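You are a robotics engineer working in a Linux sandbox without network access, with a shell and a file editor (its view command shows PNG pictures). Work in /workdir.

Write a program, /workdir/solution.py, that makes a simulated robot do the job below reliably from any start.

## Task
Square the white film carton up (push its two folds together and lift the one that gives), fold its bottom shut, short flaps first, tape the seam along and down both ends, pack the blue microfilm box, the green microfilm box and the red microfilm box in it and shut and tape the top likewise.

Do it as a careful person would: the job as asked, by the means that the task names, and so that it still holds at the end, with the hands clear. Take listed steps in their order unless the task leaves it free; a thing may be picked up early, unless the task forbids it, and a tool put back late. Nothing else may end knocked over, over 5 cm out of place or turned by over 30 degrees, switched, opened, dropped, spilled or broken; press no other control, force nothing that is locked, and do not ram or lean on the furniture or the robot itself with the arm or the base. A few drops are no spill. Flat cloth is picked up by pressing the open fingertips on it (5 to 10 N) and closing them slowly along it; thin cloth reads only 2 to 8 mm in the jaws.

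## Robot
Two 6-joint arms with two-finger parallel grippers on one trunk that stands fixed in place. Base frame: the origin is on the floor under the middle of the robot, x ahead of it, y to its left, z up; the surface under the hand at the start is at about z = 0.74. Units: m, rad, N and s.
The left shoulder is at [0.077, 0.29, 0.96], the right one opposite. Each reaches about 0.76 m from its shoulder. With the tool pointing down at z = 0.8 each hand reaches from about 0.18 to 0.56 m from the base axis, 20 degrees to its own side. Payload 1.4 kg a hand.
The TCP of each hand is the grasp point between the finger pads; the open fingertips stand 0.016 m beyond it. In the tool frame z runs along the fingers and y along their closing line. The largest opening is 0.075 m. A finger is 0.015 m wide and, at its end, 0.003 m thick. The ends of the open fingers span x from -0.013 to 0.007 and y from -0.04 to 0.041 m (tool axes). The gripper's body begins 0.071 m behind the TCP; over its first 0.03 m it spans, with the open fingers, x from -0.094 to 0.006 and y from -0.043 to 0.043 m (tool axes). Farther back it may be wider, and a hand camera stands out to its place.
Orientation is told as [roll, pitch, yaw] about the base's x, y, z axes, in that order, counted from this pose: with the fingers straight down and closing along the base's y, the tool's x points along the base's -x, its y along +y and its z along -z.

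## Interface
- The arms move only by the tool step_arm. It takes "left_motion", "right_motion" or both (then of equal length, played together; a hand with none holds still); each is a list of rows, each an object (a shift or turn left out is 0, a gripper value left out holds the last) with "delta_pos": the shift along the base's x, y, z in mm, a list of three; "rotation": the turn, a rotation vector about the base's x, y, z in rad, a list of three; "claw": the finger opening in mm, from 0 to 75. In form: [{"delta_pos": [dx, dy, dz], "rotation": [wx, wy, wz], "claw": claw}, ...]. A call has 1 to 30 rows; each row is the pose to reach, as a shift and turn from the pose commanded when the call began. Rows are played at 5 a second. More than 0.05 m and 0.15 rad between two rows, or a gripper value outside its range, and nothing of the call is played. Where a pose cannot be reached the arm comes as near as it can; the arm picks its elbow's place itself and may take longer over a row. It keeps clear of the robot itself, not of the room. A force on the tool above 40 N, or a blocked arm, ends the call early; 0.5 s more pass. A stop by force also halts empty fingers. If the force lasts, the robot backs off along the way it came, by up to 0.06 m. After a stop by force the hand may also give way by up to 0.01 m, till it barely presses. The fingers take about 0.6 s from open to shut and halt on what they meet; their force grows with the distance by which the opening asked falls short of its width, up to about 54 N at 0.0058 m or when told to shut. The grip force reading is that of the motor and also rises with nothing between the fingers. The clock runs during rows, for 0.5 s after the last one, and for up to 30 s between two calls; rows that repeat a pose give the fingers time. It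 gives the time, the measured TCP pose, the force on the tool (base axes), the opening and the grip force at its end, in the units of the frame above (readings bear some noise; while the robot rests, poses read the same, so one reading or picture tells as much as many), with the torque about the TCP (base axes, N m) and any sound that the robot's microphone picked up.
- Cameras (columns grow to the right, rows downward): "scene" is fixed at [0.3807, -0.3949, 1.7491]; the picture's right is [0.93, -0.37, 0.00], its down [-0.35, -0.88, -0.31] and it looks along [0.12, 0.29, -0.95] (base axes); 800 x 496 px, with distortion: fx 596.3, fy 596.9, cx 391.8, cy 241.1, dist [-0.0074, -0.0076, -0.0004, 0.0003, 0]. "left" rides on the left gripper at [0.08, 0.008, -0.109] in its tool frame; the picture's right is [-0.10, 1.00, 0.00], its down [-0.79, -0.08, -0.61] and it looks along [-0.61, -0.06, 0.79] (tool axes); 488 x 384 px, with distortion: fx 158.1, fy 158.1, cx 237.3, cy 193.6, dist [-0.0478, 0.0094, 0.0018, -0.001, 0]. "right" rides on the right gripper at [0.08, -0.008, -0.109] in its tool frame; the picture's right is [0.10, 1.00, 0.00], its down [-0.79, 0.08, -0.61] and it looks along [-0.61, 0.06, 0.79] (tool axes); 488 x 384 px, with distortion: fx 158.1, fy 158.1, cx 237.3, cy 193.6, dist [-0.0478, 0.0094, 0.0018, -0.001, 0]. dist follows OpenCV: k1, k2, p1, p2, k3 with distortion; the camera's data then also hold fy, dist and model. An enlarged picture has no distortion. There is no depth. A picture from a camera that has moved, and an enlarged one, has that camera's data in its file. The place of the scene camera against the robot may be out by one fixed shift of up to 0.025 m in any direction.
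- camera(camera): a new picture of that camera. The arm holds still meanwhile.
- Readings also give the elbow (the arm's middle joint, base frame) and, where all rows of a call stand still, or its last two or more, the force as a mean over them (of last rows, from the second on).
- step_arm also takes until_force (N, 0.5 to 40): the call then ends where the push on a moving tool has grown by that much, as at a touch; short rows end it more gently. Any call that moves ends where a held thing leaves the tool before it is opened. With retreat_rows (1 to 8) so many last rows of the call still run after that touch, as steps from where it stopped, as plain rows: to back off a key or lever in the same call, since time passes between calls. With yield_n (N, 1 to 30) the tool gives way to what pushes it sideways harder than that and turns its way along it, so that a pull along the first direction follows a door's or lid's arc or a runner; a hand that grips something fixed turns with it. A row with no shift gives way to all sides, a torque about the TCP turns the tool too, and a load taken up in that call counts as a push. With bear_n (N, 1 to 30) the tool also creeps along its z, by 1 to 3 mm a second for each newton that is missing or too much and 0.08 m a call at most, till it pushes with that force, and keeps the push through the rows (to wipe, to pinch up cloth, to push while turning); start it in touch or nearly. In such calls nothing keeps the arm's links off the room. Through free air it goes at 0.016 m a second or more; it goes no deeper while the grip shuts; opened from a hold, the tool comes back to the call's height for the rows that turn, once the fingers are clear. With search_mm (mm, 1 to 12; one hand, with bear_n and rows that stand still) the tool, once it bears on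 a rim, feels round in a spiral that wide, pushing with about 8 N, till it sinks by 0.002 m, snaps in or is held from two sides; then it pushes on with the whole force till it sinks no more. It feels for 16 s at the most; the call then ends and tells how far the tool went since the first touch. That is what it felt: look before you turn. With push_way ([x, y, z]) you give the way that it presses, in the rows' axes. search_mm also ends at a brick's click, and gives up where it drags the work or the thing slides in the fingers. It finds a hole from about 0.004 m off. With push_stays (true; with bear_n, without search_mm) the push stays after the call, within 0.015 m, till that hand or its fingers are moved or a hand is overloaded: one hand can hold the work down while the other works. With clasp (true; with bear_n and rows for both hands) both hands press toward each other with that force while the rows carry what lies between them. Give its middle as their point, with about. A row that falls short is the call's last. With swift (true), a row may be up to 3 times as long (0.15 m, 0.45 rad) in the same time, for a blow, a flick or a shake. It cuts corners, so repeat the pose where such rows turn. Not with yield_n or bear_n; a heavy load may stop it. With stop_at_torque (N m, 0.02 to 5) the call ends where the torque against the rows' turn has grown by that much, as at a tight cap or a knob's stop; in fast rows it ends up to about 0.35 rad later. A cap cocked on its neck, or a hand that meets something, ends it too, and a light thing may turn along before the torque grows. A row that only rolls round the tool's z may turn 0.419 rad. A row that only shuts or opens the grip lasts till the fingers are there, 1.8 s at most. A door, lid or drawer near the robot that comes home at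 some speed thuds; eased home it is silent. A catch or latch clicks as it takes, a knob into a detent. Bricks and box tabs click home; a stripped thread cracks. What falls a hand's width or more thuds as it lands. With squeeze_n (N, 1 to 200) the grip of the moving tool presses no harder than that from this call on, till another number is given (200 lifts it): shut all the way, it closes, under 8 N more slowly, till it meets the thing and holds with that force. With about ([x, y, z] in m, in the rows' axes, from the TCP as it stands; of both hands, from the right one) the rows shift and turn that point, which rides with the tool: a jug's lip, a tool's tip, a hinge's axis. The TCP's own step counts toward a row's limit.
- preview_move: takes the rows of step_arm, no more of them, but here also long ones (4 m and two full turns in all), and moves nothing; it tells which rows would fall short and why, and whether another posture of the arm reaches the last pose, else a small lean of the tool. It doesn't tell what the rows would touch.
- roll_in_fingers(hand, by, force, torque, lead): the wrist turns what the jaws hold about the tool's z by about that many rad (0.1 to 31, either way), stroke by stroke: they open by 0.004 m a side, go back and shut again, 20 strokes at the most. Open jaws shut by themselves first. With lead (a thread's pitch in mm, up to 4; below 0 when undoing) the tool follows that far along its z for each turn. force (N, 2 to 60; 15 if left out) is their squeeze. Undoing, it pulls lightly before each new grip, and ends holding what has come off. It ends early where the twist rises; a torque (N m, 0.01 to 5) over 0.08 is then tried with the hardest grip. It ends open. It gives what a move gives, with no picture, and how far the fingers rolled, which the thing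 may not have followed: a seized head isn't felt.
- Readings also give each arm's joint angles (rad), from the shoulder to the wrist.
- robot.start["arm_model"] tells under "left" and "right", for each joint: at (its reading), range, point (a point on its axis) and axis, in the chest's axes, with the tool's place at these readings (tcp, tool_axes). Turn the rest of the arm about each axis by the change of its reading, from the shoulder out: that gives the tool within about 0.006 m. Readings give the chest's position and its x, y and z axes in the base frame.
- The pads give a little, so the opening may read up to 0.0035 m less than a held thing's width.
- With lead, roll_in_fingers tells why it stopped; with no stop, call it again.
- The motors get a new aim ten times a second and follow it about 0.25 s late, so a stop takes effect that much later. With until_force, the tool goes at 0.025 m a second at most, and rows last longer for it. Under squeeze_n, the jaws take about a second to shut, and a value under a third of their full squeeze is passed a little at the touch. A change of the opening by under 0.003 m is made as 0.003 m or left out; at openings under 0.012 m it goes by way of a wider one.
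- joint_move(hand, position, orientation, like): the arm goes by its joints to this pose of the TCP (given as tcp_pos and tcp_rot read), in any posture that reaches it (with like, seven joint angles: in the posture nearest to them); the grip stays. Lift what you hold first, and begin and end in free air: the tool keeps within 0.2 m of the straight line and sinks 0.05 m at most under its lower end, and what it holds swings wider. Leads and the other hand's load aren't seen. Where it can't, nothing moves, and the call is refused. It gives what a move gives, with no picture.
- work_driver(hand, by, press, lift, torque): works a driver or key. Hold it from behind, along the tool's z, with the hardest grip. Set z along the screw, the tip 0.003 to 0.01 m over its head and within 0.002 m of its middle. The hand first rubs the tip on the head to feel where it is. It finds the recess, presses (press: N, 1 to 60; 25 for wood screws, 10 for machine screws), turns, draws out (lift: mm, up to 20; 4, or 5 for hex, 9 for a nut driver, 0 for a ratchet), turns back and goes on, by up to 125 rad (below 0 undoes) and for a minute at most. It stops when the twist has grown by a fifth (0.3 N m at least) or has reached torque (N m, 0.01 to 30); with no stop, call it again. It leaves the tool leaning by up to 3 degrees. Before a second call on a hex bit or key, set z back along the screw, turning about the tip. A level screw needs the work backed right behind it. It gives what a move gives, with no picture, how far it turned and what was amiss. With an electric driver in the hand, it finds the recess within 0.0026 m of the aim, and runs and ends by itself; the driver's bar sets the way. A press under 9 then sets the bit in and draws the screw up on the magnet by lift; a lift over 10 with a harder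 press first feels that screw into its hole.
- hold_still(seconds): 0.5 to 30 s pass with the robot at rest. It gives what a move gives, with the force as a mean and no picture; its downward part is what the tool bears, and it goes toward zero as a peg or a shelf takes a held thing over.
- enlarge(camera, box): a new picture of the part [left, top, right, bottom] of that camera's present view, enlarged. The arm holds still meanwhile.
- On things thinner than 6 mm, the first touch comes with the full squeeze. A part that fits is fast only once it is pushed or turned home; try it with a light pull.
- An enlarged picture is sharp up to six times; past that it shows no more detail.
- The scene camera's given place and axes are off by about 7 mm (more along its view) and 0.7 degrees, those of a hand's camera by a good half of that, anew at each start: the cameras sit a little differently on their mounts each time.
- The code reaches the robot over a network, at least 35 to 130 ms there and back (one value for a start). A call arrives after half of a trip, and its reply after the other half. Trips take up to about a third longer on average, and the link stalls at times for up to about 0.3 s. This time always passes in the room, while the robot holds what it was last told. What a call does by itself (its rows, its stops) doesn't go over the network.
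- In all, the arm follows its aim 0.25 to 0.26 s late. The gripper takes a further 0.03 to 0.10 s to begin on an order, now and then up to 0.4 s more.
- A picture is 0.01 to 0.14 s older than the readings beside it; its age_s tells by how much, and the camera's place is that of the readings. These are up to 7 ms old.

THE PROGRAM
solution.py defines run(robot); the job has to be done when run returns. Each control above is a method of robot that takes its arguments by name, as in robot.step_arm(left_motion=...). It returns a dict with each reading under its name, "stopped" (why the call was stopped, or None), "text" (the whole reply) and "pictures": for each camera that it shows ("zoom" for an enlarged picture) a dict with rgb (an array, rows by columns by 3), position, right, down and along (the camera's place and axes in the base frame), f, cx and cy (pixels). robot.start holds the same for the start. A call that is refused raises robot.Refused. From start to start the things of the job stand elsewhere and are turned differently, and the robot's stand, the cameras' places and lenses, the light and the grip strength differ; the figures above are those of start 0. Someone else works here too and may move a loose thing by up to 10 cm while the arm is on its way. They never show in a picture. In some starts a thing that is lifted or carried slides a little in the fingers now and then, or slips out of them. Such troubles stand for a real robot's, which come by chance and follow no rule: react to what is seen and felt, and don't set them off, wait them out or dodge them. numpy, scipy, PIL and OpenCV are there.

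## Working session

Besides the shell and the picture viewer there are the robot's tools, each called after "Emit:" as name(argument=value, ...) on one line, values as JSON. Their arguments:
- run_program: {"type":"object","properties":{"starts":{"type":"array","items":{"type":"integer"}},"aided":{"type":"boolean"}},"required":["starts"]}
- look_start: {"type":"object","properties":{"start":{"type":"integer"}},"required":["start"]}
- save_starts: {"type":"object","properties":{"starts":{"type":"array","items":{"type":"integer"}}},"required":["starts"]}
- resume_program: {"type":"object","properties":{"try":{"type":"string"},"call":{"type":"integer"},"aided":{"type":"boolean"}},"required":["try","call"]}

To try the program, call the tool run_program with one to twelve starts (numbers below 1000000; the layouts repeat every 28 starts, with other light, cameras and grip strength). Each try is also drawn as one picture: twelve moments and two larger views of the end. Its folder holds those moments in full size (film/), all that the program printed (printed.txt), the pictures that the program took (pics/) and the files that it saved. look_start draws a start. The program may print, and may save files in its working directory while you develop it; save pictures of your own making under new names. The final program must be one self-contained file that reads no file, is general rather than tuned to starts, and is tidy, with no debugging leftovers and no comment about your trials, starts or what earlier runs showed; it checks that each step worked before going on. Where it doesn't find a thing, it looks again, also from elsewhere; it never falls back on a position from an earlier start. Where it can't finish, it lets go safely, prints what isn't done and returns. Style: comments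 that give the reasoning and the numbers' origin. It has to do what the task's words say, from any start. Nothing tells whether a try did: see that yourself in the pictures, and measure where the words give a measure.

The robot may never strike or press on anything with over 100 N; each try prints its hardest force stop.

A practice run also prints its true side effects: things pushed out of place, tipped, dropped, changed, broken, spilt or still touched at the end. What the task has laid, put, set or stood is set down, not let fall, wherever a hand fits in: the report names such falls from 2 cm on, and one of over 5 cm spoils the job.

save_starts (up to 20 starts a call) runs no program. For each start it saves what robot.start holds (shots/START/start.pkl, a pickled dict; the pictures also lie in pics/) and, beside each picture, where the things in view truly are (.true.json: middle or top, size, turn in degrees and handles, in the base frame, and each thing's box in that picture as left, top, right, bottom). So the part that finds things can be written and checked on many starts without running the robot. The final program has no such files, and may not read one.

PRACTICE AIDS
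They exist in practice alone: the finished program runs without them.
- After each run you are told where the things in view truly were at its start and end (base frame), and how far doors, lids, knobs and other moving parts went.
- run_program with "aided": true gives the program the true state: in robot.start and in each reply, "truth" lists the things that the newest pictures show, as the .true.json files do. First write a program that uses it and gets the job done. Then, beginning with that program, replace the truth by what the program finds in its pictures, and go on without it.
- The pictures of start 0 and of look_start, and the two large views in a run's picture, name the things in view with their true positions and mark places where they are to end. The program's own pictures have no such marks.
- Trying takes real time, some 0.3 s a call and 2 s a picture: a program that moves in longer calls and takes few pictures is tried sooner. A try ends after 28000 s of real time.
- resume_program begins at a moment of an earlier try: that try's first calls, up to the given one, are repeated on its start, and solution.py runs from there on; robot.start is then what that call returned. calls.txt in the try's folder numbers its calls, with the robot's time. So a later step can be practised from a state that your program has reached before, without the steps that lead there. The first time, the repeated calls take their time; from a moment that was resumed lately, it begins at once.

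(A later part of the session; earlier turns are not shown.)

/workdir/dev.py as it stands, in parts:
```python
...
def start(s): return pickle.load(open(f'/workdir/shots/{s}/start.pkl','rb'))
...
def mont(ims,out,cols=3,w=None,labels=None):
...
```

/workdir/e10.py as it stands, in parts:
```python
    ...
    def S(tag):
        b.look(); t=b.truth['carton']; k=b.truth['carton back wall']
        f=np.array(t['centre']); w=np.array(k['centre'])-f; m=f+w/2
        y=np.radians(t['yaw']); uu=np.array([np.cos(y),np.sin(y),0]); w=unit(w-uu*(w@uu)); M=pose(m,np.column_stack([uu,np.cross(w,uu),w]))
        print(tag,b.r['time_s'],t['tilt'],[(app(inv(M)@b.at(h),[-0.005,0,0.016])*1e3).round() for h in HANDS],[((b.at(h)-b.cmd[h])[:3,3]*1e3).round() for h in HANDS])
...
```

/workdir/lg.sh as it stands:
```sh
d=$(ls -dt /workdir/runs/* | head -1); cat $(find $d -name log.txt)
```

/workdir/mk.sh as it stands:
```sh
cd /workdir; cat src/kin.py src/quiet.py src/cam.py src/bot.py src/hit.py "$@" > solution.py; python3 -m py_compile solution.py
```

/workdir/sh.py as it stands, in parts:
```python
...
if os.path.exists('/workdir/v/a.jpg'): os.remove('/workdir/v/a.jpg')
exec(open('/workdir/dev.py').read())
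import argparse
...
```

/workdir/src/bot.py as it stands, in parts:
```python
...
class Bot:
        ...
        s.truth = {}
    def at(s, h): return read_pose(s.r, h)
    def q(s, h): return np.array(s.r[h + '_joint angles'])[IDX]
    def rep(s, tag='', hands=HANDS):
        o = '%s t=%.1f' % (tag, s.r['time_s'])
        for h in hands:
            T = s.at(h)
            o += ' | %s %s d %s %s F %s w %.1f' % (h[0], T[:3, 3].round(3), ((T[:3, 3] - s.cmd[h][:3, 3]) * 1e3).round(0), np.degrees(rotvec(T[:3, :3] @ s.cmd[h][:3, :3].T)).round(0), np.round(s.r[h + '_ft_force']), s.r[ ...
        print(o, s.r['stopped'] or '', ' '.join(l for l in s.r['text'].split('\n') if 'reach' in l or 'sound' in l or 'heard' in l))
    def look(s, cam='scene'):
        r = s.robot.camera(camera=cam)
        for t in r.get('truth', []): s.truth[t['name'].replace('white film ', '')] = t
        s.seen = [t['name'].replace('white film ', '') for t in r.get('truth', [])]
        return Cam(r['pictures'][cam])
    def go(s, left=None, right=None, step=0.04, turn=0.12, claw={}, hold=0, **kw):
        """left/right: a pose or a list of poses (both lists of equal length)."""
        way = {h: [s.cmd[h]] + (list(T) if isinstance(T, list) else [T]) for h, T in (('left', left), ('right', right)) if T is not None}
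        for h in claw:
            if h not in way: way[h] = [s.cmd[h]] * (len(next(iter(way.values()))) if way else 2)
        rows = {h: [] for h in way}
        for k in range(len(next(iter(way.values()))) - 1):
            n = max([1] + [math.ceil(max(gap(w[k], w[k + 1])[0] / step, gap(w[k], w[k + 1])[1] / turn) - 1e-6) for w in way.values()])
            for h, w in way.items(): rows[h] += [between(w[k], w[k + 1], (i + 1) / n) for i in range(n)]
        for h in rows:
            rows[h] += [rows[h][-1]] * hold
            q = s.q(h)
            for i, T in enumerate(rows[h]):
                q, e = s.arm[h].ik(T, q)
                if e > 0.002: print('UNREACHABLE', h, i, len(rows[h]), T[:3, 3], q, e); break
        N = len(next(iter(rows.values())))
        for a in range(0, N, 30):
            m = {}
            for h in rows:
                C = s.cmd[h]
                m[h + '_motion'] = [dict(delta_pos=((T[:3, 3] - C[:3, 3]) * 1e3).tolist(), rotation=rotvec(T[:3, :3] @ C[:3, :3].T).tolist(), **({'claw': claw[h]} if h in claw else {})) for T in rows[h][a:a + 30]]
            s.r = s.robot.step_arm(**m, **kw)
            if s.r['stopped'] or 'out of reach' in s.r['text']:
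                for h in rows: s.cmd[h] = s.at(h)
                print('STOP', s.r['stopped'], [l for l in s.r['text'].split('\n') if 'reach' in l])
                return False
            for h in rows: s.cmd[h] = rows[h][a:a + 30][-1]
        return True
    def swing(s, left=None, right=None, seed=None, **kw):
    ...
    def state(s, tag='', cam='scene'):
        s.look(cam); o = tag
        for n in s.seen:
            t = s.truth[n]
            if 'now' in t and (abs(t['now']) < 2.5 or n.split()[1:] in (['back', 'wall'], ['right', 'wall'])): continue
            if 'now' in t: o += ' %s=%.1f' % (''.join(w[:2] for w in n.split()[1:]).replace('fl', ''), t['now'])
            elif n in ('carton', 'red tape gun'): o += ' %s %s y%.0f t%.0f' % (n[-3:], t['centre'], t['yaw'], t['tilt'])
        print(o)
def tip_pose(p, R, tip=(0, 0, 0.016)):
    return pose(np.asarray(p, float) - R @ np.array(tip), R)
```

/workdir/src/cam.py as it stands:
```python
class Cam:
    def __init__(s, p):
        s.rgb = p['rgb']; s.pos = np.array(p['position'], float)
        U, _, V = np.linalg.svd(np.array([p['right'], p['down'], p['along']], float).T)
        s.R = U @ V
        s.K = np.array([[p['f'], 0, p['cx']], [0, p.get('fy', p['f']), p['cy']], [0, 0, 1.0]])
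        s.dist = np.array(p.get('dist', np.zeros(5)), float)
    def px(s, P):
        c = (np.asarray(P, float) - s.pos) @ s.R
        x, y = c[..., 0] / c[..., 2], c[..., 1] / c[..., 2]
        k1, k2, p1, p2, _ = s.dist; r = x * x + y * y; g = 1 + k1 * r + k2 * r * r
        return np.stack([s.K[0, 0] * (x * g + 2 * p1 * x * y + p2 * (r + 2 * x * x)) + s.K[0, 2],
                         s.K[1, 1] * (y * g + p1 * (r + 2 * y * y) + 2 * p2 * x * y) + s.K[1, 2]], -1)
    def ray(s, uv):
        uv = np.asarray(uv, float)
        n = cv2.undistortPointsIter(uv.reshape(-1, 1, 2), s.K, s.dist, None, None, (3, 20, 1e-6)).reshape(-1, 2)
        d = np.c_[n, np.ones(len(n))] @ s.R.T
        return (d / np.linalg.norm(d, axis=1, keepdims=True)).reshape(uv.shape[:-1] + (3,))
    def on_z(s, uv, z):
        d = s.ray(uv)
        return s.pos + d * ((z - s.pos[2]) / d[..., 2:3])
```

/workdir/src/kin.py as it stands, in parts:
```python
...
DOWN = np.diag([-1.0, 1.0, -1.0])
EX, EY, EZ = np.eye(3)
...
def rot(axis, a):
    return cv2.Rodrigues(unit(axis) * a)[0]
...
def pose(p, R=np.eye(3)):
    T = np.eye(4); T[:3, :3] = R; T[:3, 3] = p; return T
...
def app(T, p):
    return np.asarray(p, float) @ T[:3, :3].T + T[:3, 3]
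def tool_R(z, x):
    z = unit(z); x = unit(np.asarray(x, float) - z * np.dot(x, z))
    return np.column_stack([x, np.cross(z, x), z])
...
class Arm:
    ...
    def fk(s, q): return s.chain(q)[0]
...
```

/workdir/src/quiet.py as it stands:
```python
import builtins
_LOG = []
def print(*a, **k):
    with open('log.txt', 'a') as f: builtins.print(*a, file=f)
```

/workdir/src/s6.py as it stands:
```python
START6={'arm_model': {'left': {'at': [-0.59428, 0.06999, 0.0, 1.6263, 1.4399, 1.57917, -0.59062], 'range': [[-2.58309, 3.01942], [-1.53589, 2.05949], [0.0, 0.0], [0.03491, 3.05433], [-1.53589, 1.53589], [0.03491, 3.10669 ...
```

```bash
cd /workdir && sh lg.sh | sed 's/array//g'
```

```text
 t=176.2 | l [0.494 0.087 0.869] d [-3. -0. -0.] [ 1.  1. -1.] F [-1.  0.  4.] w 49.6 | r [ 0.525 -0.252  0.867] d [-1. -2. -2.] [ 0. -0. -0.] F [-2. -1.  5.] w 50.5  
 t=177.4 | l [0.497 0.058 0.871] d [-3. -0.  1.] [ 1.  0. -1.] F [-1.  0. -0.] w 49.6 | r [ 0.524 -0.222  0.867] d [-0. -1. -2.] [ 0. -0. -0.] F [ 0. -1.  2.] w 50.5  
 ton [0.516, -0.081, 0.742] y-85 t0 lewa=90.7
 t=179.6 | l [0.512 0.052 0.871] d [10. 20.  2.] [ 1. -0.  6.] F [-4. 12.  4.] w 49.3 | r [ 0.536 -0.215  0.867] d [ 14. -20.  -2.] [-1. -1. -7.] F [  0. -11.   3.] w 50.2  
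 ton [0.534, -0.08, 0.742] y-86 t0 lewa=89.8
down 179.6 0 [([-118.,   -7.,   42.]), ([119.,  -2.,  37.])] [([10., 20.,  2.]), ([ 14., -20.,  -2.])]
up 181.2 2 [([-117.,   -5.,   39.]), ([120.,  -2.,  41.])] [([10., 20., -8.]), ([ 13., -20.,  -7.])]
hold 185.0 2 [([-117.,   -5.,   39.]), ([120.,  -2.,  41.])] [([10., 20., -8.]), ([ 13., -20.,  -7.])]
hold 188.7 2 [([-117.,   -5.,   39.]), ([120.,  -2.,  41.])] [([10., 20., -8.]), ([ 13., -20.,  -7.])]
hold 192.5 2 [([-117.,   -5.,   39.]), ([120.,  -2.,  42.])] [([10., 20., -8.]), ([ 13., -20.,  -7.])]
0.05 193.4 6 [([-117.,   -5.,   40.]), ([120.,  -1.,  43.])] [([  9.,  21., -11.]), ([ 13., -20.,  -8.])]
0.10 194.6 11 [([-117.,   -4.,   40.]), ([120.,  -2.,  44.])] [([  8.,  21., -12.]), ([ 12., -20.,  -8.])]
0.15 195.8 15 [([-117.,   -3.,   38.]), ([119.,  -2.,  45.])] [([  8.,  21., -14.]), ([ 12., -20.,  -9.])]
0.20 197.2 19 [([-113.,    6.,   58.]), ([119.,  -7.,  63.])] [([  5.,  18., -13.]), ([ 12., -18.,  -5.])]
0.25 198.4 0 [([-67.,   8., 123.]), ([137.,  -2., 122.])] [([ 1.,  4., -2.]), ([ 3., -5., -3.])]
0.30 199.7 0 [([-65.,   5., 132.]), ([131.,  -6., 129.])] [([-1.,  0., -0.]), ([-1., -0., -3.])]
0.35 200.9 0 [([-65.,   5., 137.]), ([130.,  -6., 135.])] [([-2., -1.,  0.]), ([-0., -1., -1.])]
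0.40 202.2 0 [([-68.,   5., 140.]), ([127.,  -7., 140.])] [([-2., -0., -1.]), ([ 0., -1., -1.])]
0.45 203.3 0 [([-69.,   5., 144.]), ([126.,  -8., 142.])] [([-2., -1.,  1.]), ([-0., -0., -1.])]
0.50 204.5 0 [([-71.,   4., 145.]), ([124.,  -9., 143.])] [([-2.,  0.,  1.]), ([-0., -0., -2.])]
```

```bash
cd /workdir && python3 - <<'EOF'
exec(open('dev.py').read())
for s in range(28):
    T={}
    for f in glob.glob(f'shots/{s}/pics/*.true.json'):
        d=json.load(open(f)); d=d if isinstance(d,list) else d.get('things',d)
        for t in d: T[t['name']]=t
    c=T.get('white film carton'); o='%2d '%s
    o+='C %.2f %.2f %4.0f |'%(c['centre'][0],c['centre'][1],c['yaw']) if c else 'C ?'
    for n in ('blue','green','red'):
        t=T.get(n+' microfilm box'); o+=' %.2f %.2f %4.0f |'%(t['centre'][0],t['centre'][1],t['yaw']) if t else ' ? |'
    t=T.get('leaflet'); o+=' L %s'%(t['centre'][:2] if t else '')
    print(o)
ims=[]
for s in range(28):
    c=Cam(start(s)['pictures']['scene'])
    X,Y=np.meshgrid(np.arange(1.05,0.05,-0.005),np.arange(0.9,-0.9,-0.005),indexing='ij')
    uv=c.px(np.dstack([X,Y,X*0+0.74])).astype(np.float32)
    im=cv2.remap(c.rgb,uv[...,0],uv[...,1],cv2.INTER_LINEAR)
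    for y in (0.5,0,-0.5): im[::4,int((0.9-y)/0.005)]=(255,255,0)
    im[int((1.05-0.5)/0.005),::4]=(255,255,0)
    ims.append(im)
mont(ims,'a.jpg',4,360,list(range(28)))
EOF
```

```text
 0 C ? 0.57 0.08  -43 | 0.51 0.22 -129 | 0.40 0.15   63 | L 
 1 C 0.52 -0.16  -87 | 0.51 0.20   26 | 0.62 0.08   37 | 0.64 0.27   75 | L 
 2 C 0.47 -0.17  -50 | 0.39 0.17  -16 | 0.42 0.07  129 | 0.54 0.17  -76 | L 
 3 C 0.37 -0.09  -58 | 0.31 0.27  -16 | 0.41 0.14  -93 | 0.56 0.23    4 | L 
 4 C 0.31 -0.17  -82 | 0.31 0.07   -4 | 0.44 0.08 -123 | 0.44 0.24 -124 | L 
 5 C ? 0.30 0.11   36 | 0.40 0.16  -84 | 0.57 0.19    3 | L 
 6 C 0.49 -0.12  -90 | 0.37 0.16   64 | 0.55 0.17   91 | 0.67 0.07   20 | L 
 7 C 0.37 -0.15  -72 | 0.43 0.12   46 | 0.32 0.25  165 | 0.44 0.23    8 | L 
 8 C 0.41 -0.14  -84 | 0.28 0.14  122 | 0.42 0.06  -99 | 0.53 0.11  148 | L 
 9 C 0.51 -0.11  -86 | 0.48 0.19   98 | 0.59 0.16   83 | 0.46 0.09   -6 | L 
10 C 0.47 -0.17  -88 | 0.38 0.21 -123 | 0.45 0.04    7 | 0.60 0.20   44 | L 
11 C ? 0.46 0.03   70 | 0.34 0.16   85 | 0.55 0.15  163 | L 
12 C ? 0.31 0.13   71 | 0.50 0.07   73 | 0.30 0.02  179 | L 
13 C 0.47 -0.18  -75 | 0.42 0.04 -108 | 0.57 0.09  -91 | 0.67 0.04  -72 | L 
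14 C 0.54 -0.09 -106 | 0.43 0.23  -90 | 0.67 0.22  -40 | 0.55 0.20  105 | L 
15 C ? 0.45 0.21  163 | 0.49 0.06   91 | 0.36 0.07 -162 | L 
16 C ? 0.48 0.28   83 | 0.29 0.12   18 | 0.37 0.25  146 | L 
17 C ? 0.40 0.30  108 | 0.37 0.15   35 | 0.54 0.30  -79 | L 
18 C 0.49 -0.17  -90 | 0.60 0.17  159 | 0.37 0.09   62 | 0.61 0.02   95 | L 
19 C 0.44 -0.18  -84 | 0.41 0.16  -13 | 0.46 0.03  -47 | 0.57 0.23  107 | L 
20 C ? 0.41 0.16    9 | 0.35 0.23    5 | 0.56 0.25    4 | L 
21 C 0.35 -0.11  -98 | 0.39 0.11 -151 | 0.38 0.23   35 | 0.53 0.06  -89 | L 
22 C 0.48 -0.10  -93 | 0.55 0.13 -164 | 0.41 0.16   96 | 0.55 0.27 -142 | L 
23 C 0.44 -0.07  -77 | 0.53 0.35   80 | 0.47 0.18 -178 | 0.66 0.26 -124 | L 
24 C 0.41 -0.16  -94 | 0.30 0.18   11 | 0.46 0.15 -100 | 0.47 0.05    5 | L 
25 C 0.48 -0.15  -76 | 0.49 0.07 -171 | 0.48 0.19  109 | 0.69 0.04 -100 | L 
26 C ? 0.31 0.17 -170 | 0.46 0.26  -40 | 0.50 0.15  162 | L 
27 C 0.47 -0.13  -98 | 0.44 0.24  102 | 0.55 0.08   19 | 0.67 0.23   69 | L 
```

View /workdir/v/a.jpg

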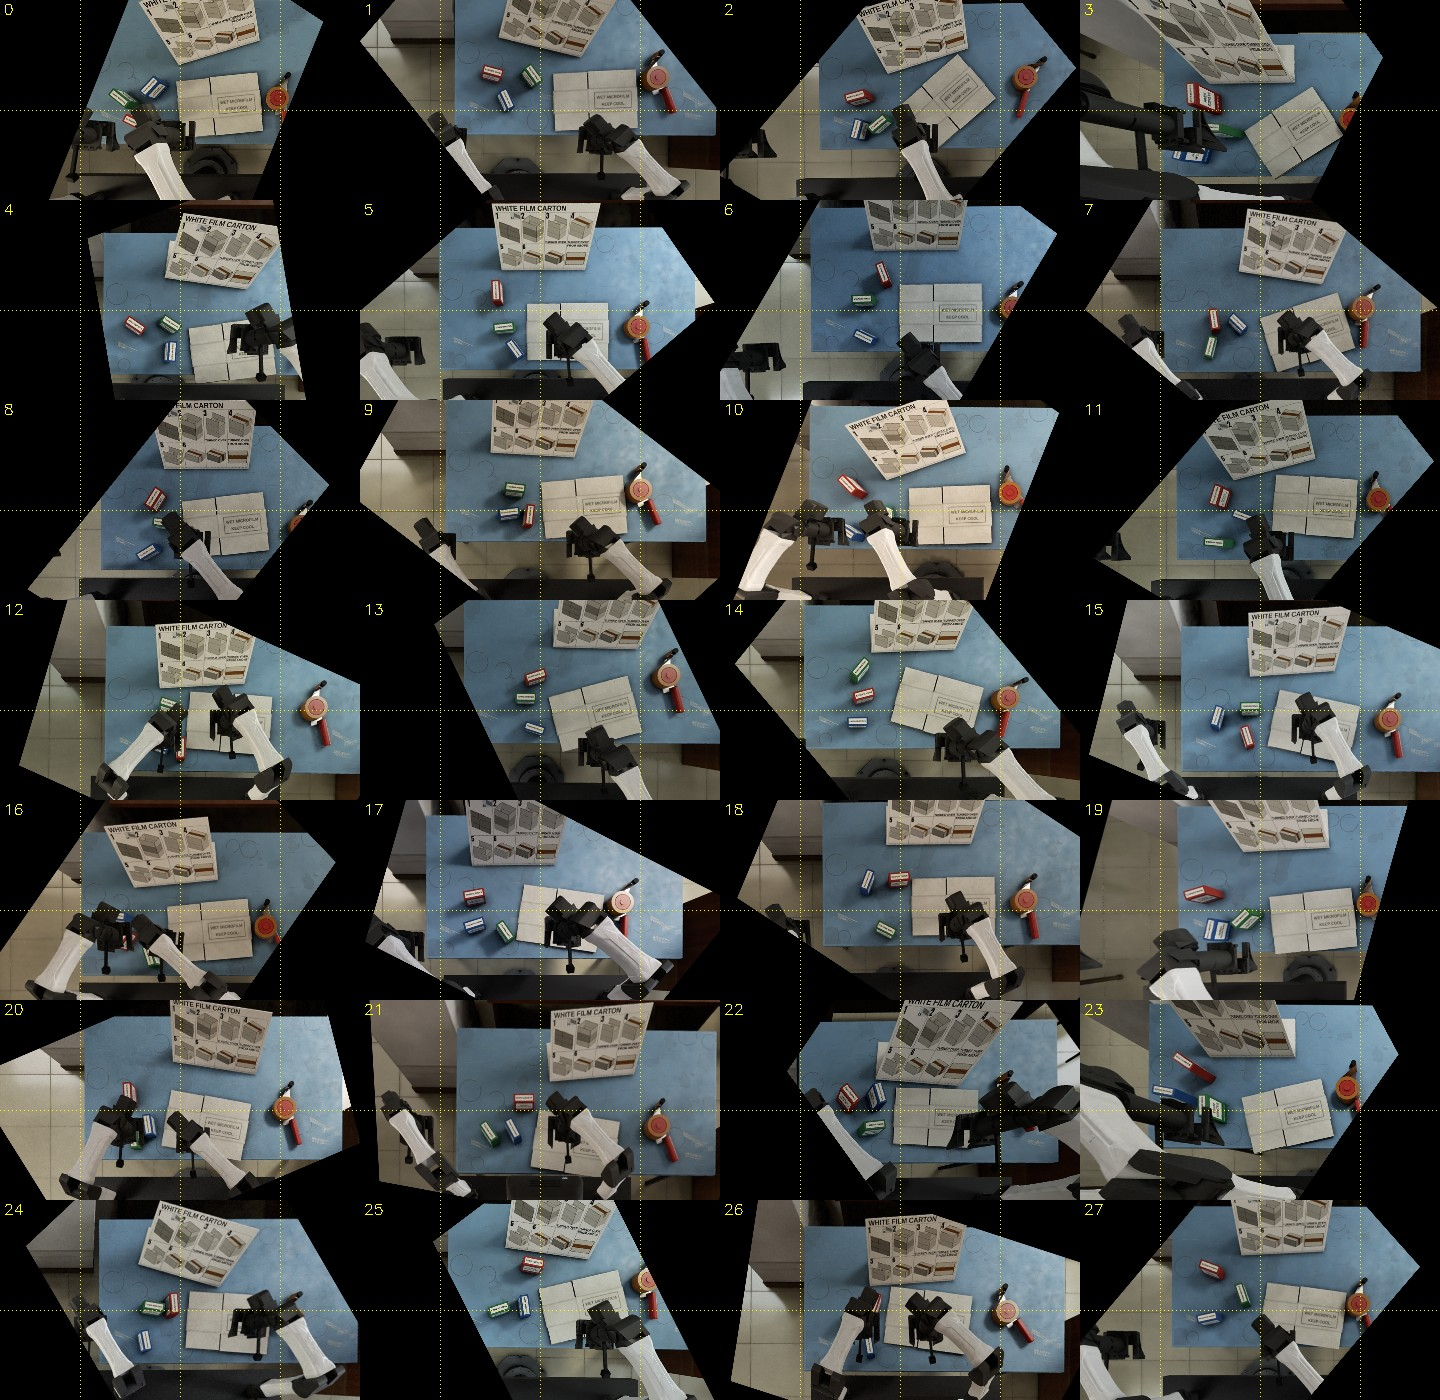

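```bash
cd /workdir && cat e6.py; cat runs/016_start6/log.txt | cut -c1-230 | tail -32
```

```text
def run(robot):
    b=Bot(robot,START6)
    u=np.array([0,-1.,0]); v=np.array([1.,0,0])
    def W(tag):
        b.look(); T=b.truth
        a=[T[n]['now'] for n in ('carton left wall','carton right wall') if n in b.seen]
        print(tag,a,T['carton']['centre'],T['carton']['yaw'],T['carton']['tilt'],b.r['time_s']); return a[0]
    def RR(t): return rot(v,t)@rot(EY,-0.4)@DOWN
    TR=lambda p,t: tip_pose(p,RR(t),(0,0.003,0.016))
    W('start')
    c=np.array(b.truth['carton']['centre']); hinge=c+u*0.12+EZ*0.002
    def arc(d,r=0.155,o=0.004):
        a=np.radians(d); return TR(hinge+r*(u*np.cos(a)+EZ*np.sin(a))+o*(u*np.sin(a)-EZ*np.cos(a)),np.interp(d,[0,50,90,170],[0.5,0.7,0.7,0.4]))
    def sweep(a0,a1,dd=8): b.go(right=[arc(d,np.interp(d,[20,60],[0.163,0.155])) for d in np.linspace(a0,a1,int(abs(a1-a0)/dd)+2)[1:]])
    cur=86
    for d,t in ((88,0),(88,3),(88,25),(110,0),(110,10),(130,0),(130,10),(145,10)):
        sweep(cur,d)
        if t: b.r=robot.hold_still(seconds=t)
        a=W('bent %d %d'%(d,t)); 
        sweep(d,70,5)
        b.go(right=[arc(x,0.155+(70-x)*0.0007) for x in np.linspace(70,20,12)[1:]])
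        cur=W('    off')
        b.go(right=arc(cur-3,0.195)); b.go(right=arc(cur-3,0.163),step=0.01); cur-=3
start [86.0, 86.0] [0.503, -0.107, 0.742] -89.0 0 21.3
bent 88 0 [87.1, 87.1] [0.504, -0.105, 0.742] -88.0 0 22.2
    off [26.9, 26.9] [0.504, -0.105, 0.742] -88.0 0 26.6
bent 88 3 [87.3, 87.3] [0.505, -0.105, 0.742] -88.0 0 35.2
    off [33.3, 33.3] [0.505, -0.105, 0.742] -88.0 0 39.7
bent 88 25 [87.4, 87.4] [0.505, -0.105, 0.742] -88.0 0 69.9
    off [35.2, 35.2] [0.505, -0.105, 0.742] -88.0 0 74.3
bent 110 0 [109.1, 109.1] [0.505, -0.105, 0.742] -88.0 0 79.5
    off [42.8, 42.8] [0.505, -0.105, 0.742] -88.0 0 84.9
bent 110 10 [109.2, 109.2] [0.505, -0.105, 0.742] -88.0 0 100.5
    off [54.6, 54.6] [0.505, -0.105, 0.742] -88.0 0 105.9
bent 130 0 [129.1, 129.1] [0.505, -0.105, 0.742] -88.0 0 111.4
    off [67.1, 67.1] [0.505, -0.105, 0.742] -88.0 0 117.6
bent 130 10 [129.3, 129.3] [0.505, -0.105, 0.742] -88.0 0 133.6
    off [82.6, 82.6] [0.505, -0.105, 0.742] -88.0 0 139.7
bent 145 10 [135.0, 135.0] [0.517, -0.08, 0.742] -84.0 0 155.9
    off [93.3, 93.3] [0.516, -0.081, 0.742] -85.0 0 162.7
```

```bash
cd /workdir && cat > e11.py <<'EOF'
def up(T,z): return pose(T[:3,3]+EZ*z,T[:3,:3])
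def clasp_pose(C, side, at, pitch0, gapw, beta=np.radians(58)):
    z = -side * EX * np.sin(beta) + pitch0 * np.cos(beta)
    return C @ tip_pose(side * EX * (0.1235 + gapw) + at, tool_R(z, pitch0), (-0.005, 0, 0.016))
def frame(b):
    b.look(); t=b.truth['carton']; y=np.radians(t['yaw']); c=np.array(t['centre']); c[2]=0.74
    u=np.array([np.cos(y),np.sin(y),0]); return c,u,np.cross(EZ,u),y
def opening(b):
    robot=b.robot
    b.swing(left=pose([0.25,0.35,1.02],DOWN),right=pose([0.25,-0.45,1.02],DOWN),claw={'left':0,'right':0})
    c,u,v,y=frame(b); Y=rot(EZ,y+np.pi/2)
    RL=Y@rot(EY,-0.5)@tool_R(-EZ,EY)
    RR=lambda t: Y@rot(EX,t)@rot(EY,-0.4)@DOWN
    TL=lambda a,z: tip_pose(c+u*0.0+v*a+EZ*z,RL); TR=lambda p,t: tip_pose(p,RR(t),(0,0.003,0.016))
    pr=c+u*0.293
    b.swing(left=TL(-0.11,0.15),right=TR(pr+EZ*0.14,0.25))
    b.go(left=TL(-0.11,0.025),right=TR(pr+u*0.01+EZ*0.03,0.25))
    b.go(left=TL(-0.11,0.0),right=TR(pr+u*0.01-EZ*0.008,0.25),step=0.004)
    zl=app(b.at('left'),[0,0,0.016])[2]-0.74; zr=app(b.at('right'),[0,0.003,0.016])[2]-0.74; print('touch',zl-0.0112,zr)
    b.go(left=[TL(-0.11,zl+0.01),TL(-0.165,zl+0.01),TL(-0.165,zl-0.004)],step=0.01)
    b.go(left=TL(-0.134,zl-0.004),step=0.004)
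    b.go(left=TL(-0.132,zl-0.02),right=TR(pr+u*0.01+EZ*(zr+0.002),0.25),step=0.004); b.rep(); b.state()
    c,u,v,y=frame(b); hinge=c+u*0.12+EZ*0.003
    def arc(d,r=None):
        a=np.radians(d); r=r or np.interp(d,[0,60],[0.155,0.155]); o=np.interp(d,[0,20],[-zr,0.004])
        return TR(hinge+r*(u*np.cos(a)+EZ*np.sin(a))+o*(u*np.sin(a)-EZ*np.cos(a)),np.interp(d,[0,50,90,170],[0.25,0.6,0.7,0.4]))
    b.go(right=arc(0),step=0.004)
    b.go(right=[arc(d) for d in np.arange(2,20,2)]); b.state()
    b.go(right=[arc(d) for d in np.arange(20,136,5)]); b.r=robot.hold_still(seconds=25); b.state('over')
    b.go(right=[arc(d) for d in np.arange(130,74,-5)]); b.go(right=arc(65,0.2)); b.state('off')
    T=b.cmd['left'].copy(); T[:3,3]+=EZ*0.04-v*0.02; b.go(left=T); b.go(left=pose(T[:3,3]-v*0.03+EZ*0.06,T[:3,:3])); b.state('free')
def stand(b):
    robot=b.robot
    c,u,v,y=frame(b)
    C=pose(c+EZ*0.0885,np.column_stack([u,v,EZ]))
    p0=np.radians(10); d=EY*np.cos(p0)-EZ*np.sin(p0); at=EZ*0.035
    H=lambda C,g: dict(left=clasp_pose(C,-1,at,d,g),right=clasp_pose(C,1,at,d,g))
    b.swing(left=pose([0.28,0.1,1.0],tool_R([0.45,-0.45,-0.77],[-1,0.6,0])))
    b.swing(**{h:up(T,0.09) for h,T in H(C,0.05).items()},claw={'left':50,'right':50})
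    b.go(**H(C,0.04)); b.go(**H(C,0.0),step=0.01)
    b.go(**H(C,-0.026),step=0.004); b.rep(); b.state()
    def Ct(f):
        a=f*np.pi/2; R=rot(EZ,-np.pi/2+(y+np.pi/2)*(1-f))@rot(EX,-a)
        p=c+(np.array([0.45,-0.08,0.74])-c)*f
        return pose(p+EZ*(0.143*np.sin(a)+0.0885*np.cos(a)+0.012*min(1,f*10)),R)
    for f0,f1 in ((0,0.2),(0.2,0.4),(0.4,0.7),(0.7,1)):
        L=[H(Ct(f),-0.026) for f in np.linspace(f0,f1,8)[1:]]
        b.go(left=[x['left'] for x in L],right=[x['right'] for x in L]); b.state()
    b.go(**H(up(Ct(1),-0.005),-0.026),step=0.005); b.rep()
    b.go(**H(up(Ct(1),-0.009),0.0),step=0.005);b.go(**H(up(Ct(1),-0.009),0.03),step=0.01); b.state()
def run(robot):
    b=Bot(robot); opening(b); stand(b)
EOF
sh mk.sh e11.py; cat lg.sh
```

```text
d=$(ls -dt /workdir/runs/* | head -1); cat $(find $d -name log.txt)
```

Emit:
run_program(starts=[1,27], aided=true)

```text
start 1: the program ran to its end; ended at 76 s after 42 calls; force stops 0; side effects: none; picture: runs/022_start1/film.png
truly, at the start (base frame, m): white film carton middle [0.516, -0.161, 0.742], turned -87.0 degrees; blue microfilm box middle [0.51, 0.204, 0.789], turned 26.0 degrees; white film carton inside top [0.464, -0.163, 0.828], turned -87.0 degrees; green microfilm box middle [0.625, 0.081, 0.789], turned 37.0 degrees; red microfilm box middle [0.638, 0.27, 0.789], turned 75.0 degrees; white film carton left bottom flap middle [0.417, -0.13, 0.749], turned to 0.0 degrees (shut 90.0, open 0.0); white film carton front bottom flap middle [0.414, -0.166, 0.742], turned to 0.0 degrees (shut 90.0, open 0.0); white film carton left wall middle [0.514, -0.126, 0.749], turned to 2.0 degrees (shut 90.0, open 0.0); white film carton back bottom flap middle [0.422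, -0.335, 0.752], turned to 0.0 degrees (shut 90.0, open 0.0); white film carton back wall middle [0.523, -0.331, 0.752], turned to 178.0 degrees (shut 90.0, open 0.0); white film carton left top flap middle [0.611, -0.122, 0.749], turned to 0.0 degrees (shut 90.0, open 0.0); white film carton front top flap middle [0.617, -0.157, 0.742], turned to 0.0 degrees (shut 90.0, open 0.0)
truly, at the end (base frame, m): white film carton middle [0.516, -0.161, 0.742], turned -87.0 degrees; blue microfilm box middle [0.51, 0.204, 0.789], turned 26.0 degrees; white film carton inside top [0.464, -0.163, 0.828], turned -87.0 degrees; green microfilm box middle [0.625, 0.081, 0.789], turned 37.0 degrees; red microfilm box middle [0.638, 0.27, 0.789], turned 75.0 degrees; white film carton back wall middle [0.523, -0.331, 0.752], turned to 178.0 degrees (shut 90.0, open 0.0); white film carton left wall middle [0.514, -0.126, 0.749], turned to 2.0 degrees (shut 90.0, open 0.0); white film carton back top flap middle [0.624, -0.326, 0.752], turned to 0.0 degrees (shut 90.0, open 0.0); white film carton back bottom flap middle [0.422, -0.335, 0.752], turned to 0.0 degrees (shut 90.0, open 0.0); white film carton left bottom flap middle [0.417, -0.13, 0.749], turned to 0.0 degrees (shut 90.0, open 0.0); white film carton left top flap middle [0.611, -0.122, 0.749], turned to 0.0 degrees (shut 90.0, open 0.0); white film carton front bottom flap middle [0.414, -0.166, 0.742], turned to 0.0 degrees (shut 90.0, open 0.0); white film carton front top flap middle [0.617, -0.157, 0.742], turned to 0.0 degrees (shut 90.0, open 0.0); red tape gun middle [0.592, -0.545, 0.769], turned 21.0 degrees; leaflet middle [0.876, 0.007, 0.873], turned -104.0 degrees
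truly, parts that move: white film carton left bottom flap turns from 90 (shut) to 0 (open) degrees: 0 at the start, 0 to 0 on the way, 0 at the end; white film carton front bottom flap turns from 90 (shut) to 0 (open) degrees: 0 at the start, 0 to 0 on the way, 0 at the end; white film carton left wall turns from 90 (shut) to 0 (open) degrees: 2 at the start, 2 to 2 on the way, 2 at the end; white film carton back bottom flap turns from 90 (shut) to 0 (open) degrees: 0 at the start, 0 to 0 on the way, 0 at the end; white film carton back wall turns from 90 (shut) to 0 (open) degrees: 178 at the start, 178 to 178 on the way, 178 at the end; white film carton left top flap turns from 90 (shut) to 0 (open) degrees: 0 at the start, 0 to 0 on the way, 0 at the end; white film carton front top flap turns from 90 (shut) to 0 (open) degrees: 0 at the start, 0 to 0 on the way, 0 at the end; white film carton back top flap turns from 90 (shut) to 0 (open) degrees: 0 at the start, 0 to 0 on the way, 0 at the end

start 27: the program ran to its end; ended at 85 s after 41 calls; force stops 0; side effects: none; picture: runs/022_start27/film.png
truly, at the start (base frame, m): white film carton middle [0.47, -0.134, 0.742], turned -98.0 degrees; blue microfilm box middle [0.436, 0.24, 0.789], turned 102.0 degrees; white film carton inside top [0.419, -0.126, 0.828], turned -98.0 degrees; green microfilm box middle [0.547, 0.079, 0.789], turned 19.0 degrees; red microfilm box middle [0.672, 0.229, 0.789], turned 69.0 degrees; white film carton left bottom flap middle [0.379, -0.085, 0.749], turned to 0.0 degrees (shut 90.0, open 0.0); white film carton front bottom flap middle [0.37, -0.12, 0.742], turned to 0.0 degrees (shut 90.0, open 0.0); white film carton back bottom flap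 middle [0.346, -0.288, 0.752], turned to 0.0 degrees (shut 90.0, open 0.0); white film carton left wall middle [0.475, -0.099, 0.749], turned to 2.0 degrees (shut 90.0, open 0.0); white film carton back wall middle [0.447, -0.302, 0.752], turned to 178.0 degrees (shut 90.0, open 0.0); white film carton left top flap middle [0.572, -0.112, 0.749], turned to 0.0 degrees (shut 90.0, open 0.0); white film carton front top flap middle [0.571, -0.148, 0.742], turned to 0.0 degrees (shut 90.0, open 0.0); white film carton back top flap middle [0.547, -0.316, 0.752], turned to 0.0 degrees (shut 90.0, open 0.0)
truly, at the end (base frame, m): white film carton middle [0.43, -0.08, 0.742], turned -91.0 degrees; blue microfilm box middle [0.436, 0.24, 0.789], turned 102.0 degrees; white film carton inside top [0.377, -0.079, 0.828], turned -91.0 degrees; green microfilm box middle [0.548, 0.1, 0.789], turned -1.0 degrees; red microfilm box middle [0.672, 0.229, 0.789], turned 69.0 degrees; white film carton right top flap middle [0.526, -0.205, 0.828], turned to 0.2 degrees (shut 90.0, open 0.0); white film carton left top flap middle [0.528, 0.038, 0.829], turned to -0.0 degrees (shut 90.0, open 0.0); white film carton right wall middle [0.428, -0.204, 0.829], turned to 88.1 degrees (shut 90.0, open 0.0); white film carton left wall middle [0.431, 0.039, 0.829], turned to 88.1 degrees (shut 90.0, open 0.0); white film carton back top flap middle [0.531, -0.086, 0.915], turned to 0.2 degrees (shut 90.0, open 0.0); white film carton back wall middle [0.429, -0.085, 0.915], turned to 91.9 degrees (shut 90.0, open 0.0); white film carton left bottom flap middle [0.333, 0.039, 0.829], turned to 1.4 degrees (shut 90.0, open 0.0); white film carton right bottom flap middle [0.331, -0.202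, 0.828], turned to 1.5 degrees (shut 90.0, open 0.0); white film carton front top flap middle [0.531, -0.081, 0.742], turned to 0.9 degrees (shut 90.0, open 0.0); white film carton back bottom flap middle [0.328, -0.084, 0.915], turned to 0.4 degrees (shut 90.0, open 0.0); white film carton front bottom flap middle [0.328, -0.079, 0.743], turned to 1.0 degrees (shut 90.0, open 0.0)
truly, parts that move: white film carton left bottom flap turns from 90 (shut) to 0 (open) degrees: 0 at the start, 0 to 4.6 on the way, 1.4 at the end; white film carton front bottom flap turns from 90 (shut) to 0 (open) degrees: 0 at the start, -0.1 to 1 on the way, 1 at the end; white film carton back bottom flap turns from 90 (shut) to 0 (open) degrees: 0 at the start, 0 to 0.4 on the way, 0.4 at the end; white film carton left wall turns from 90 (shut) to 0 (open) degrees: 2 at the start, 2 to 132.5 on the way, 88.1 at the end; white film carton back wall turns from 90 (shut) to 0 (open) degrees: 178 at the start, 47.5 to 178 on the way, 91.9 at the end; white film carton left top flap turns from 90 (shut) to 0 (open) degrees: 0 at the start, 0 to 0 on the way, -0 at the end; white film carton front top flap turns from 90 (shut) to 0 (open) degrees: 0 at the start, 0 to 2.1 on the way, 0.9 at the end; white film carton back top flap turns from 90 (shut) to 0 (open) degrees: 0 at the start, 0 to 0.2 on the way, 0.2 at the end
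```

```bash
cd /workdir && for d in $(ls -d runs/* | tail -2); do echo $d; cat $d/log.txt; done
```

```text
runs/022_start1
NO IK left [ 0.3985 -0.1672  0.904 ] [ 1.1019  1.124   0.5521  1.2023  2.0241 -0.49  ] 0.04307972042408654
UNREACHABLE left 1 4 [ 0.3889 -0.1477  0.835 ] [ 1.1016  1.5487  0.0349  1.4276  2.0242 -0.4807] 0.007277038196481916
STOP None ["left hand out of reach, approached as far as the arm can: row 2 (row 2: the arm can't take that pose from this posture; short by 0.011 m and 0.0 rad)"]
UNREACHABLE left 3 24 [ 0.3891 -0.1479  0.8278] [ 1.1016  1.3954  0.2618  1.2281  2.0237 -0.4839] 0.0033303186553816796
STOP None ["left hand out of reach, approached as far as the arm can: row 3 (row 3: the arm can't take that pose from this posture; short by 0.004 m and 0.0 rad)"]
touch 0.06933030288931184 0.07520290913855365
UNREACHABLE left 0 11 [ 0.3903 -0.1503  0.8379] [ 1.101   1.4204  0.1745  1.3097  2.0235 -0.4769] 0.01837776536936455
STOP None ["left hand out of reach, approached as far as the arm can: row 1 (row 1: the arm can't take that pose from this posture; short by 0.011 m and 0.0 rad)"]
UNREACHABLE left 0 8 [ 0.3847 -0.145   0.8339] [ 1.1062  1.3775  0.2726  1.2525  2.025  -0.4749] 0.0035876044221040963
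STOP None ["left hand out of reach, approached as far as the arm can: row 2 (row 2: the arm can't take that pose from this posture; short by 0.006 m and 0.0 rad)"]
UNREACHABLE left 0 9 [ 0.3844 -0.1461  0.833 ] [ 1.107   1.3775  0.2756  1.2445  2.0239 -0.4719] 0.00253796778077438
STOP None ["left hand out of reach, approached as far as the arm can: row 2 (row 2: the arm can't take that pose from this posture; short by 0.005 m and 0.0 rad)"]
 t=12.2 | l [ 0.382 -0.142  0.831] d [0. 0. 0.] [0. 0. 0.] F [-4.  7.  1.] w 0.0 | r [ 0.526 -0.467  0.828] d [0. 0. 0.] [0. 0. 0.] F [-4.  2. -0.] w 0.0  left hand out of reach, approached as far as the arm can: row 2 (row 2: the arm can't take that pose from this posture; short by 0.005 m and 0.0 rad)
 ton [0.516, -0.161, 0.742] y-87 t0 gun [0.592, -0.545, 0.769] y21 t0
 ton [0.516, -0.161, 0.742] y-87 t0 gun [0.592, -0.545, 0.769] y21 t0
over ton [0.516, -0.161, 0.742] y-87 t0 gun [0.592, -0.545, 0.769] y21 t0
off ton [0.516, -0.161, 0.742] y-87 t0 gun [0.592, -0.545, 0.769] y21 t0
UNREACHABLE left 0 2 [ 0.3473 -0.1437  0.9013] [ 1.1671  1.2785  0.2004  1.4533  2.0357 -0.4076] 0.007552613794125007
STOP None ["left hand out of reach, approached as far as the arm can: row 2 (row 2: the arm can't take that pose from this posture; short by 0.034 m and 0.0 rad)"]
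free ton [0.516, -0.161, 0.742] y-87 t0 gun [0.592, -0.545, 0.769] y21 t0
NO IK right [ 0.5218 -0.3507  0.9542] [-0.4912  0.8592  1.4363  1.5359  0.0507  2.0595] 0.11030576388650558
UNREACHABLE right 0 5 [ 0.5197 -0.3524  0.9473] [-0.4865  0.8484  1.5109  1.3671  0.0489  2.0595] 0.04379356579458722
STOP None ['right hand out of reach, approached as far as the arm can: row 1 (row 1: joint 4, 5, 6 at its end (1 is at the shoulder); short by 0.011 m and 0.087 rad)']
UNREACHABLE right 0 11 [ 0.5187 -0.3487  0.9507] [-0.4788  0.8312  1.5393  1.2715  0.0482  2.0595] 0.031047768437405712
STOP None ['right hand out of reach, approached as far as the arm can: row 1 (row 1: joint 4, 5, 6 at its end (1 is at the shoulder); short by 0.008 m and 0.052 rad)']
UNREACHABLE right 0 31 [ 0.519  -0.3513  0.9541] [-0.4835  0.8522  1.4983  1.3547  0.0511  2.0595] 0.011392565868530559
STOP None ['right hand out of reach, approached as far as the arm can: row 3 (row 3: joint 4, 5, 6 at its end (1 is at the shoulder); short by 0.006 m and 0.052 rad)']
 t=69.8 | l [0.504 0.014 0.926] d [0. 0. 0.] [0. 0. 0.] F [-1.  1.  2.] w 49.7 | r [ 0.52  -0.352  0.951] d [0. 0. 0.] [0. 0. 0.] F [-6.  3.  2.] w 50.6  right hand out of reach, approached as far as the arm can: row 3 (row 3: joint 4, 5, 6 at its end (1 is at the shoulder); short by 0.006 m and 0.052 rad)
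 ton [0.516, -0.161, 0.742] y-87 t0 gun [0.592, -0.545, 0.769] y21 t0
UNREACHABLE right 0 12 [ 0.5195 -0.3385  0.9383] [-0.4598  0.8396  1.5722  1.2249  0.0382  2.0595] 0.051298467263984404
STOP None ['right hand out of reach, approached as far as the arm can: row 1 (row 1: joint 4, 5, 6 at its end (1 is at the shoulder); short by 0.017 m and 0.105 rad)']
 ton [0.516, -0.161, 0.742] y-87 t0 gun [0.592, -0.545, 0.769] y21 t0
UNREACHABLE right 0 14 [ 0.5183 -0.3383  0.9453] [-0.4624  0.8026  1.5913  1.1967  0.0544  2.0595] 0.0610245397467761
STOP None ['right hand out of reach, approached as far as the arm can: row 1 (row 1: joint 4, 5, 6 at its end (1 is at the shoulder); short by 0.012 m and 0.122 rad)']
 ton [0.516, -0.161, 0.742] y-87 t0 gun [0.592, -0.545, 0.769] y21 t0
UNREACHABLE right 0 17 [ 0.518  -0.3398  0.948 ] [-0.4662  0.7903  1.5942  1.1882  0.0636  2.0595] 0.06329361014916929
STOP None ['right hand out of reach, approached as far as the arm can: row 1 (row 1: joint 4, 5, 6 at its end (1 is at the shoulder); short by 0.01 m and 0.122 rad)']
 ton [0.516, -0.161, 0.742] y-87 t0 gun [0.592, -0.545, 0.769] y21 t0
UNREACHABLE right 0 21 [ 0.5175 -0.3409  0.9477] [-0.4691  0.7857  1.5979  1.1787  0.0711  2.0595] 0.0649196941360047
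STOP None ['right hand out of reach, approached as far as the arm can: row 1 (row 1: joint 4, 5, 6 at its end (1 is at the shoulder); short by 0.009 m and 0.122 rad)']
 ton [0.516, -0.161, 0.742] y-87 t0 gun [0.592, -0.545, 0.769] y21 t0
UNREACHABLE right 0 34 [ 0.5177 -0.3454  0.9468] [-0.4746  0.8173  1.565   1.228   0.0605  2.0595] 0.044049070140014565
STOP None ['right hand out of reach, approached as far as the arm can: row 1 (row 1: joint 4, 5, 6 at its end (1 is at the shoulder); short by 0.005 m and 0.07 rad)']
 t=74.4 | l [0.504 0.001 0.921] d [0. 0. 0.] [0. 0. 0.] F [-1. -1. -2.] w 49.7 | r [ 0.519 -0.35   0.949] d [0. 0. 0.] [0. 0. 0.] F [-7.  1.  0.] w 50.6  right hand out of reach, approached as far as the arm can: row 1 (row 1: joint 4, 5, 6 at its end (1 is at the shoulder); short by 0.005 m and 0.07 rad)
UNREACHABLE right 0 30 [ 0.5181 -0.3459  0.9469] [-0.476   0.8118  1.5658  1.2181  0.0689  2.0595] 0.047946823329792436
STOP None ['right hand out of reach, approached as far as the arm can: row 1 (row 1: joint 4, 5, 6 at its end (1 is at the shoulder); short by 0.005 m and 0.07 rad)']
UNREACHABLE right 0 18 [ 0.5172 -0.3444  0.9456] [-0.4761  0.793   1.5873  1.1918  0.0823  2.0595] 0.06218173772493156
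STOP None ['right hand out of reach, approached as far as the arm can: row 1 (row 1: joint 4, 5, 6 at its end (1 is at the shoulder); short by 0.006 m and 0.122 rad)']
 ton [0.516, -0.161, 0.742] y-87 t0 gun [0.592, -0.545, 0.769] y21 t0
runs/022_start27
touch 0.0038961631369767036 0.0006938899747210847
 t=17.8 | l [ 0.334 -0.114  0.762] d [ 3.  1. 13.] [ 1. -2.  0.] F [-7.  4. 15.] w 0.0 | r [ 0.421 -0.439  0.757] d [1. 1. 1.] [ 1. -0. -0.] F [ 1. -4.  4.] w 0.0  
 ton [0.483, -0.138, 0.742] y-99 t0 gun [0.475, -0.505, 0.769] y15 t0
 ton [0.485, -0.13, 0.78] y-97 t15 gun [0.475, -0.505, 0.769] y15 t0
over ton [0.493, -0.128, 0.742] y-96 t0 lewa=132.5
off ton [0.493, -0.128, 0.742] y-96 t0 lewa=88.0 gun [0.475, -0.505, 0.769] y15 t0
free ton [0.492, -0.128, 0.742] y-96 t0 gun [0.475, -0.505, 0.769] y15 t0 lewa=87.9
UNREACHABLE right 2 7 [ 0.4744 -0.2554  0.8642] [-0.2111  0.7481  2.5808 -1.5359  0.4545 -1.6127] 0.003029341599294779
 t=73.3 | l [0.516 0.004 0.866] d [16. 18.  2.] [ 0. -1.  6.] F [-0. 13.  3.] w 49.7 | r [ 0.488 -0.262  0.866] d [ 12. -22.   2.] [-2. -1. -6.] F [ -2. -13.   0.] w 49.7  
 ton [0.51, -0.128, 0.742] y-96 t0 lewa=89.6 lebo=2.5
 ton [0.47, -0.116, 0.788] y-95 t19 lewa=88.3 lebo=4.6
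 ton [0.449, -0.105, 0.819] y-93 t34 lewa=89.5 lebo=3.8
 ton [0.45, -0.094, 0.839] y-92 t43 lewa=90.4 lebo=3.2
 ton [0.471, -0.082, 0.837] y-91 t43 lewa=90.6 lebo=3.1
 t=82.4 | l [0.487 0.054 0.883] d [  1.  20. -11.] [ 6. -0.  2.] F [ 0. 12.  2.] w 49.7 | r [ 0.486 -0.215  0.883] d [  1. -21. -11.] [-7. -1.  1.] F [  5. -14.   1.] w 49.7  
UNREACHABLE right 2 3 [ 0.4857 -0.2497  0.8902] [-0.1502  0.9279  1.0265  1.5359  0.601  -1.8337] 0.013192088076228117
STOP None ['right hand out of reach, approached as far as the arm can: row 3 (row 3: joint 4 at its end (1 is at the shoulder); short by 0.007 m and 0.0 rad)']
 ton [0.43, -0.08, 0.742] y-91 t0 lewa=88.1
```

```bash
cd /workdir && cat > mks.py <<'EOF'
exec(open('/workdir/dev.py').read())
s=start(int(sys.argv[1])); open('/workdir/src/s.py','w').write('START = '+repr({k:json.loads(json.dumps(s[k],default=lambda a:np.asarray(a).tolist())) for k in ('arm_model','chest position','chest axes')})+'\n')
EOF
python3 mks.py 27; python3 - <<'EOF'
exec(open('dev.py').read())
for s in (0,1,6,27,13): S=start(s); a=Arm(S,'left'); print(S['chest position'],np.array(S['chest axes'])[0], a.fk(np.array([0,0,1.5,0,1.5,0.]))[:3,3])
s=open('src/bot.py').read()
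s=s.replace("print('UNREACHABLE', h, i, len(rows[h]), T[:3, 3], q, e); break","print('UNREACHABLE', h, i, len(rows[h]), T[:3, 3], q, e); s.bad(e); break")
s=s.replace("    def at(s, h)","    def bad(s, e):\n        if e > 0.02: raise SystemError('unreachable')\n    def at(s, h)")
s=s.replace("[l for l in s.r['text'].split('\\n') if 'reach' in l])","[l[-90:] for l in s.r['text'].split('\\n') if 'reach' in l])")
open('src/bot.py','w').write(s)
s=open('e11.py').read()
s=s.replace('0.012*min(1,f*10)','0.03*min(1,f*5)').replace("up(Ct(1),-0.005)","up(Ct(1),-0.022)").replace("up(Ct(1),-0.009)","up(Ct(1),-0.03)").replace("[0.45,-0.08,0.74]","[0.42,-0.05,0.74]")
s=s.replace("b=Bot(robot); opening(b); stand(b)","b=Bot(robot,START); stand(b)")
open('e12.py','w').write(s)
EOF
sh mk.sh src/s.py e12.py; grep -n "" runs/022_start27/calls.txt | sed -n 18,30p | cut -c1-100
```

```text
[-0.0001, -0.0, 0.9599] [1.     0.0004 0.    ] [0.5623 0.2884 1.2743]
[-0.0002, -0.0001, 0.9601] [1. 0. 0.] [0.5623 0.2882 1.2743]
[0.0, 0.0001, 0.96] [1.     0.0004 0.    ] [0.5624 0.2885 1.2743]
[0.0001, 0.0001, 0.96] [1.     0.0004 0.    ] [0.5625 0.2887 1.2742]
[-0.0002, -0.0001, 0.96] [1.     0.0004 0.    ] [0.5622 0.2883 1.2742]
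18:18 57.2 s step_arm
19:19 57.3 s camera
20:20 58.3 s step_arm
21:21 59.2 s step_arm
22:22 59.2 s camera
23:23 59.3 s camera
24:24 62.8 s step_arm
25:25 68.6 s step_arm
26:26 69.9 s step_arm
27:27 71.3 s step_arm
28:28 73.3 s step_arm
29:29 73.3 s camera
30:30 75.4 s step_arm
```

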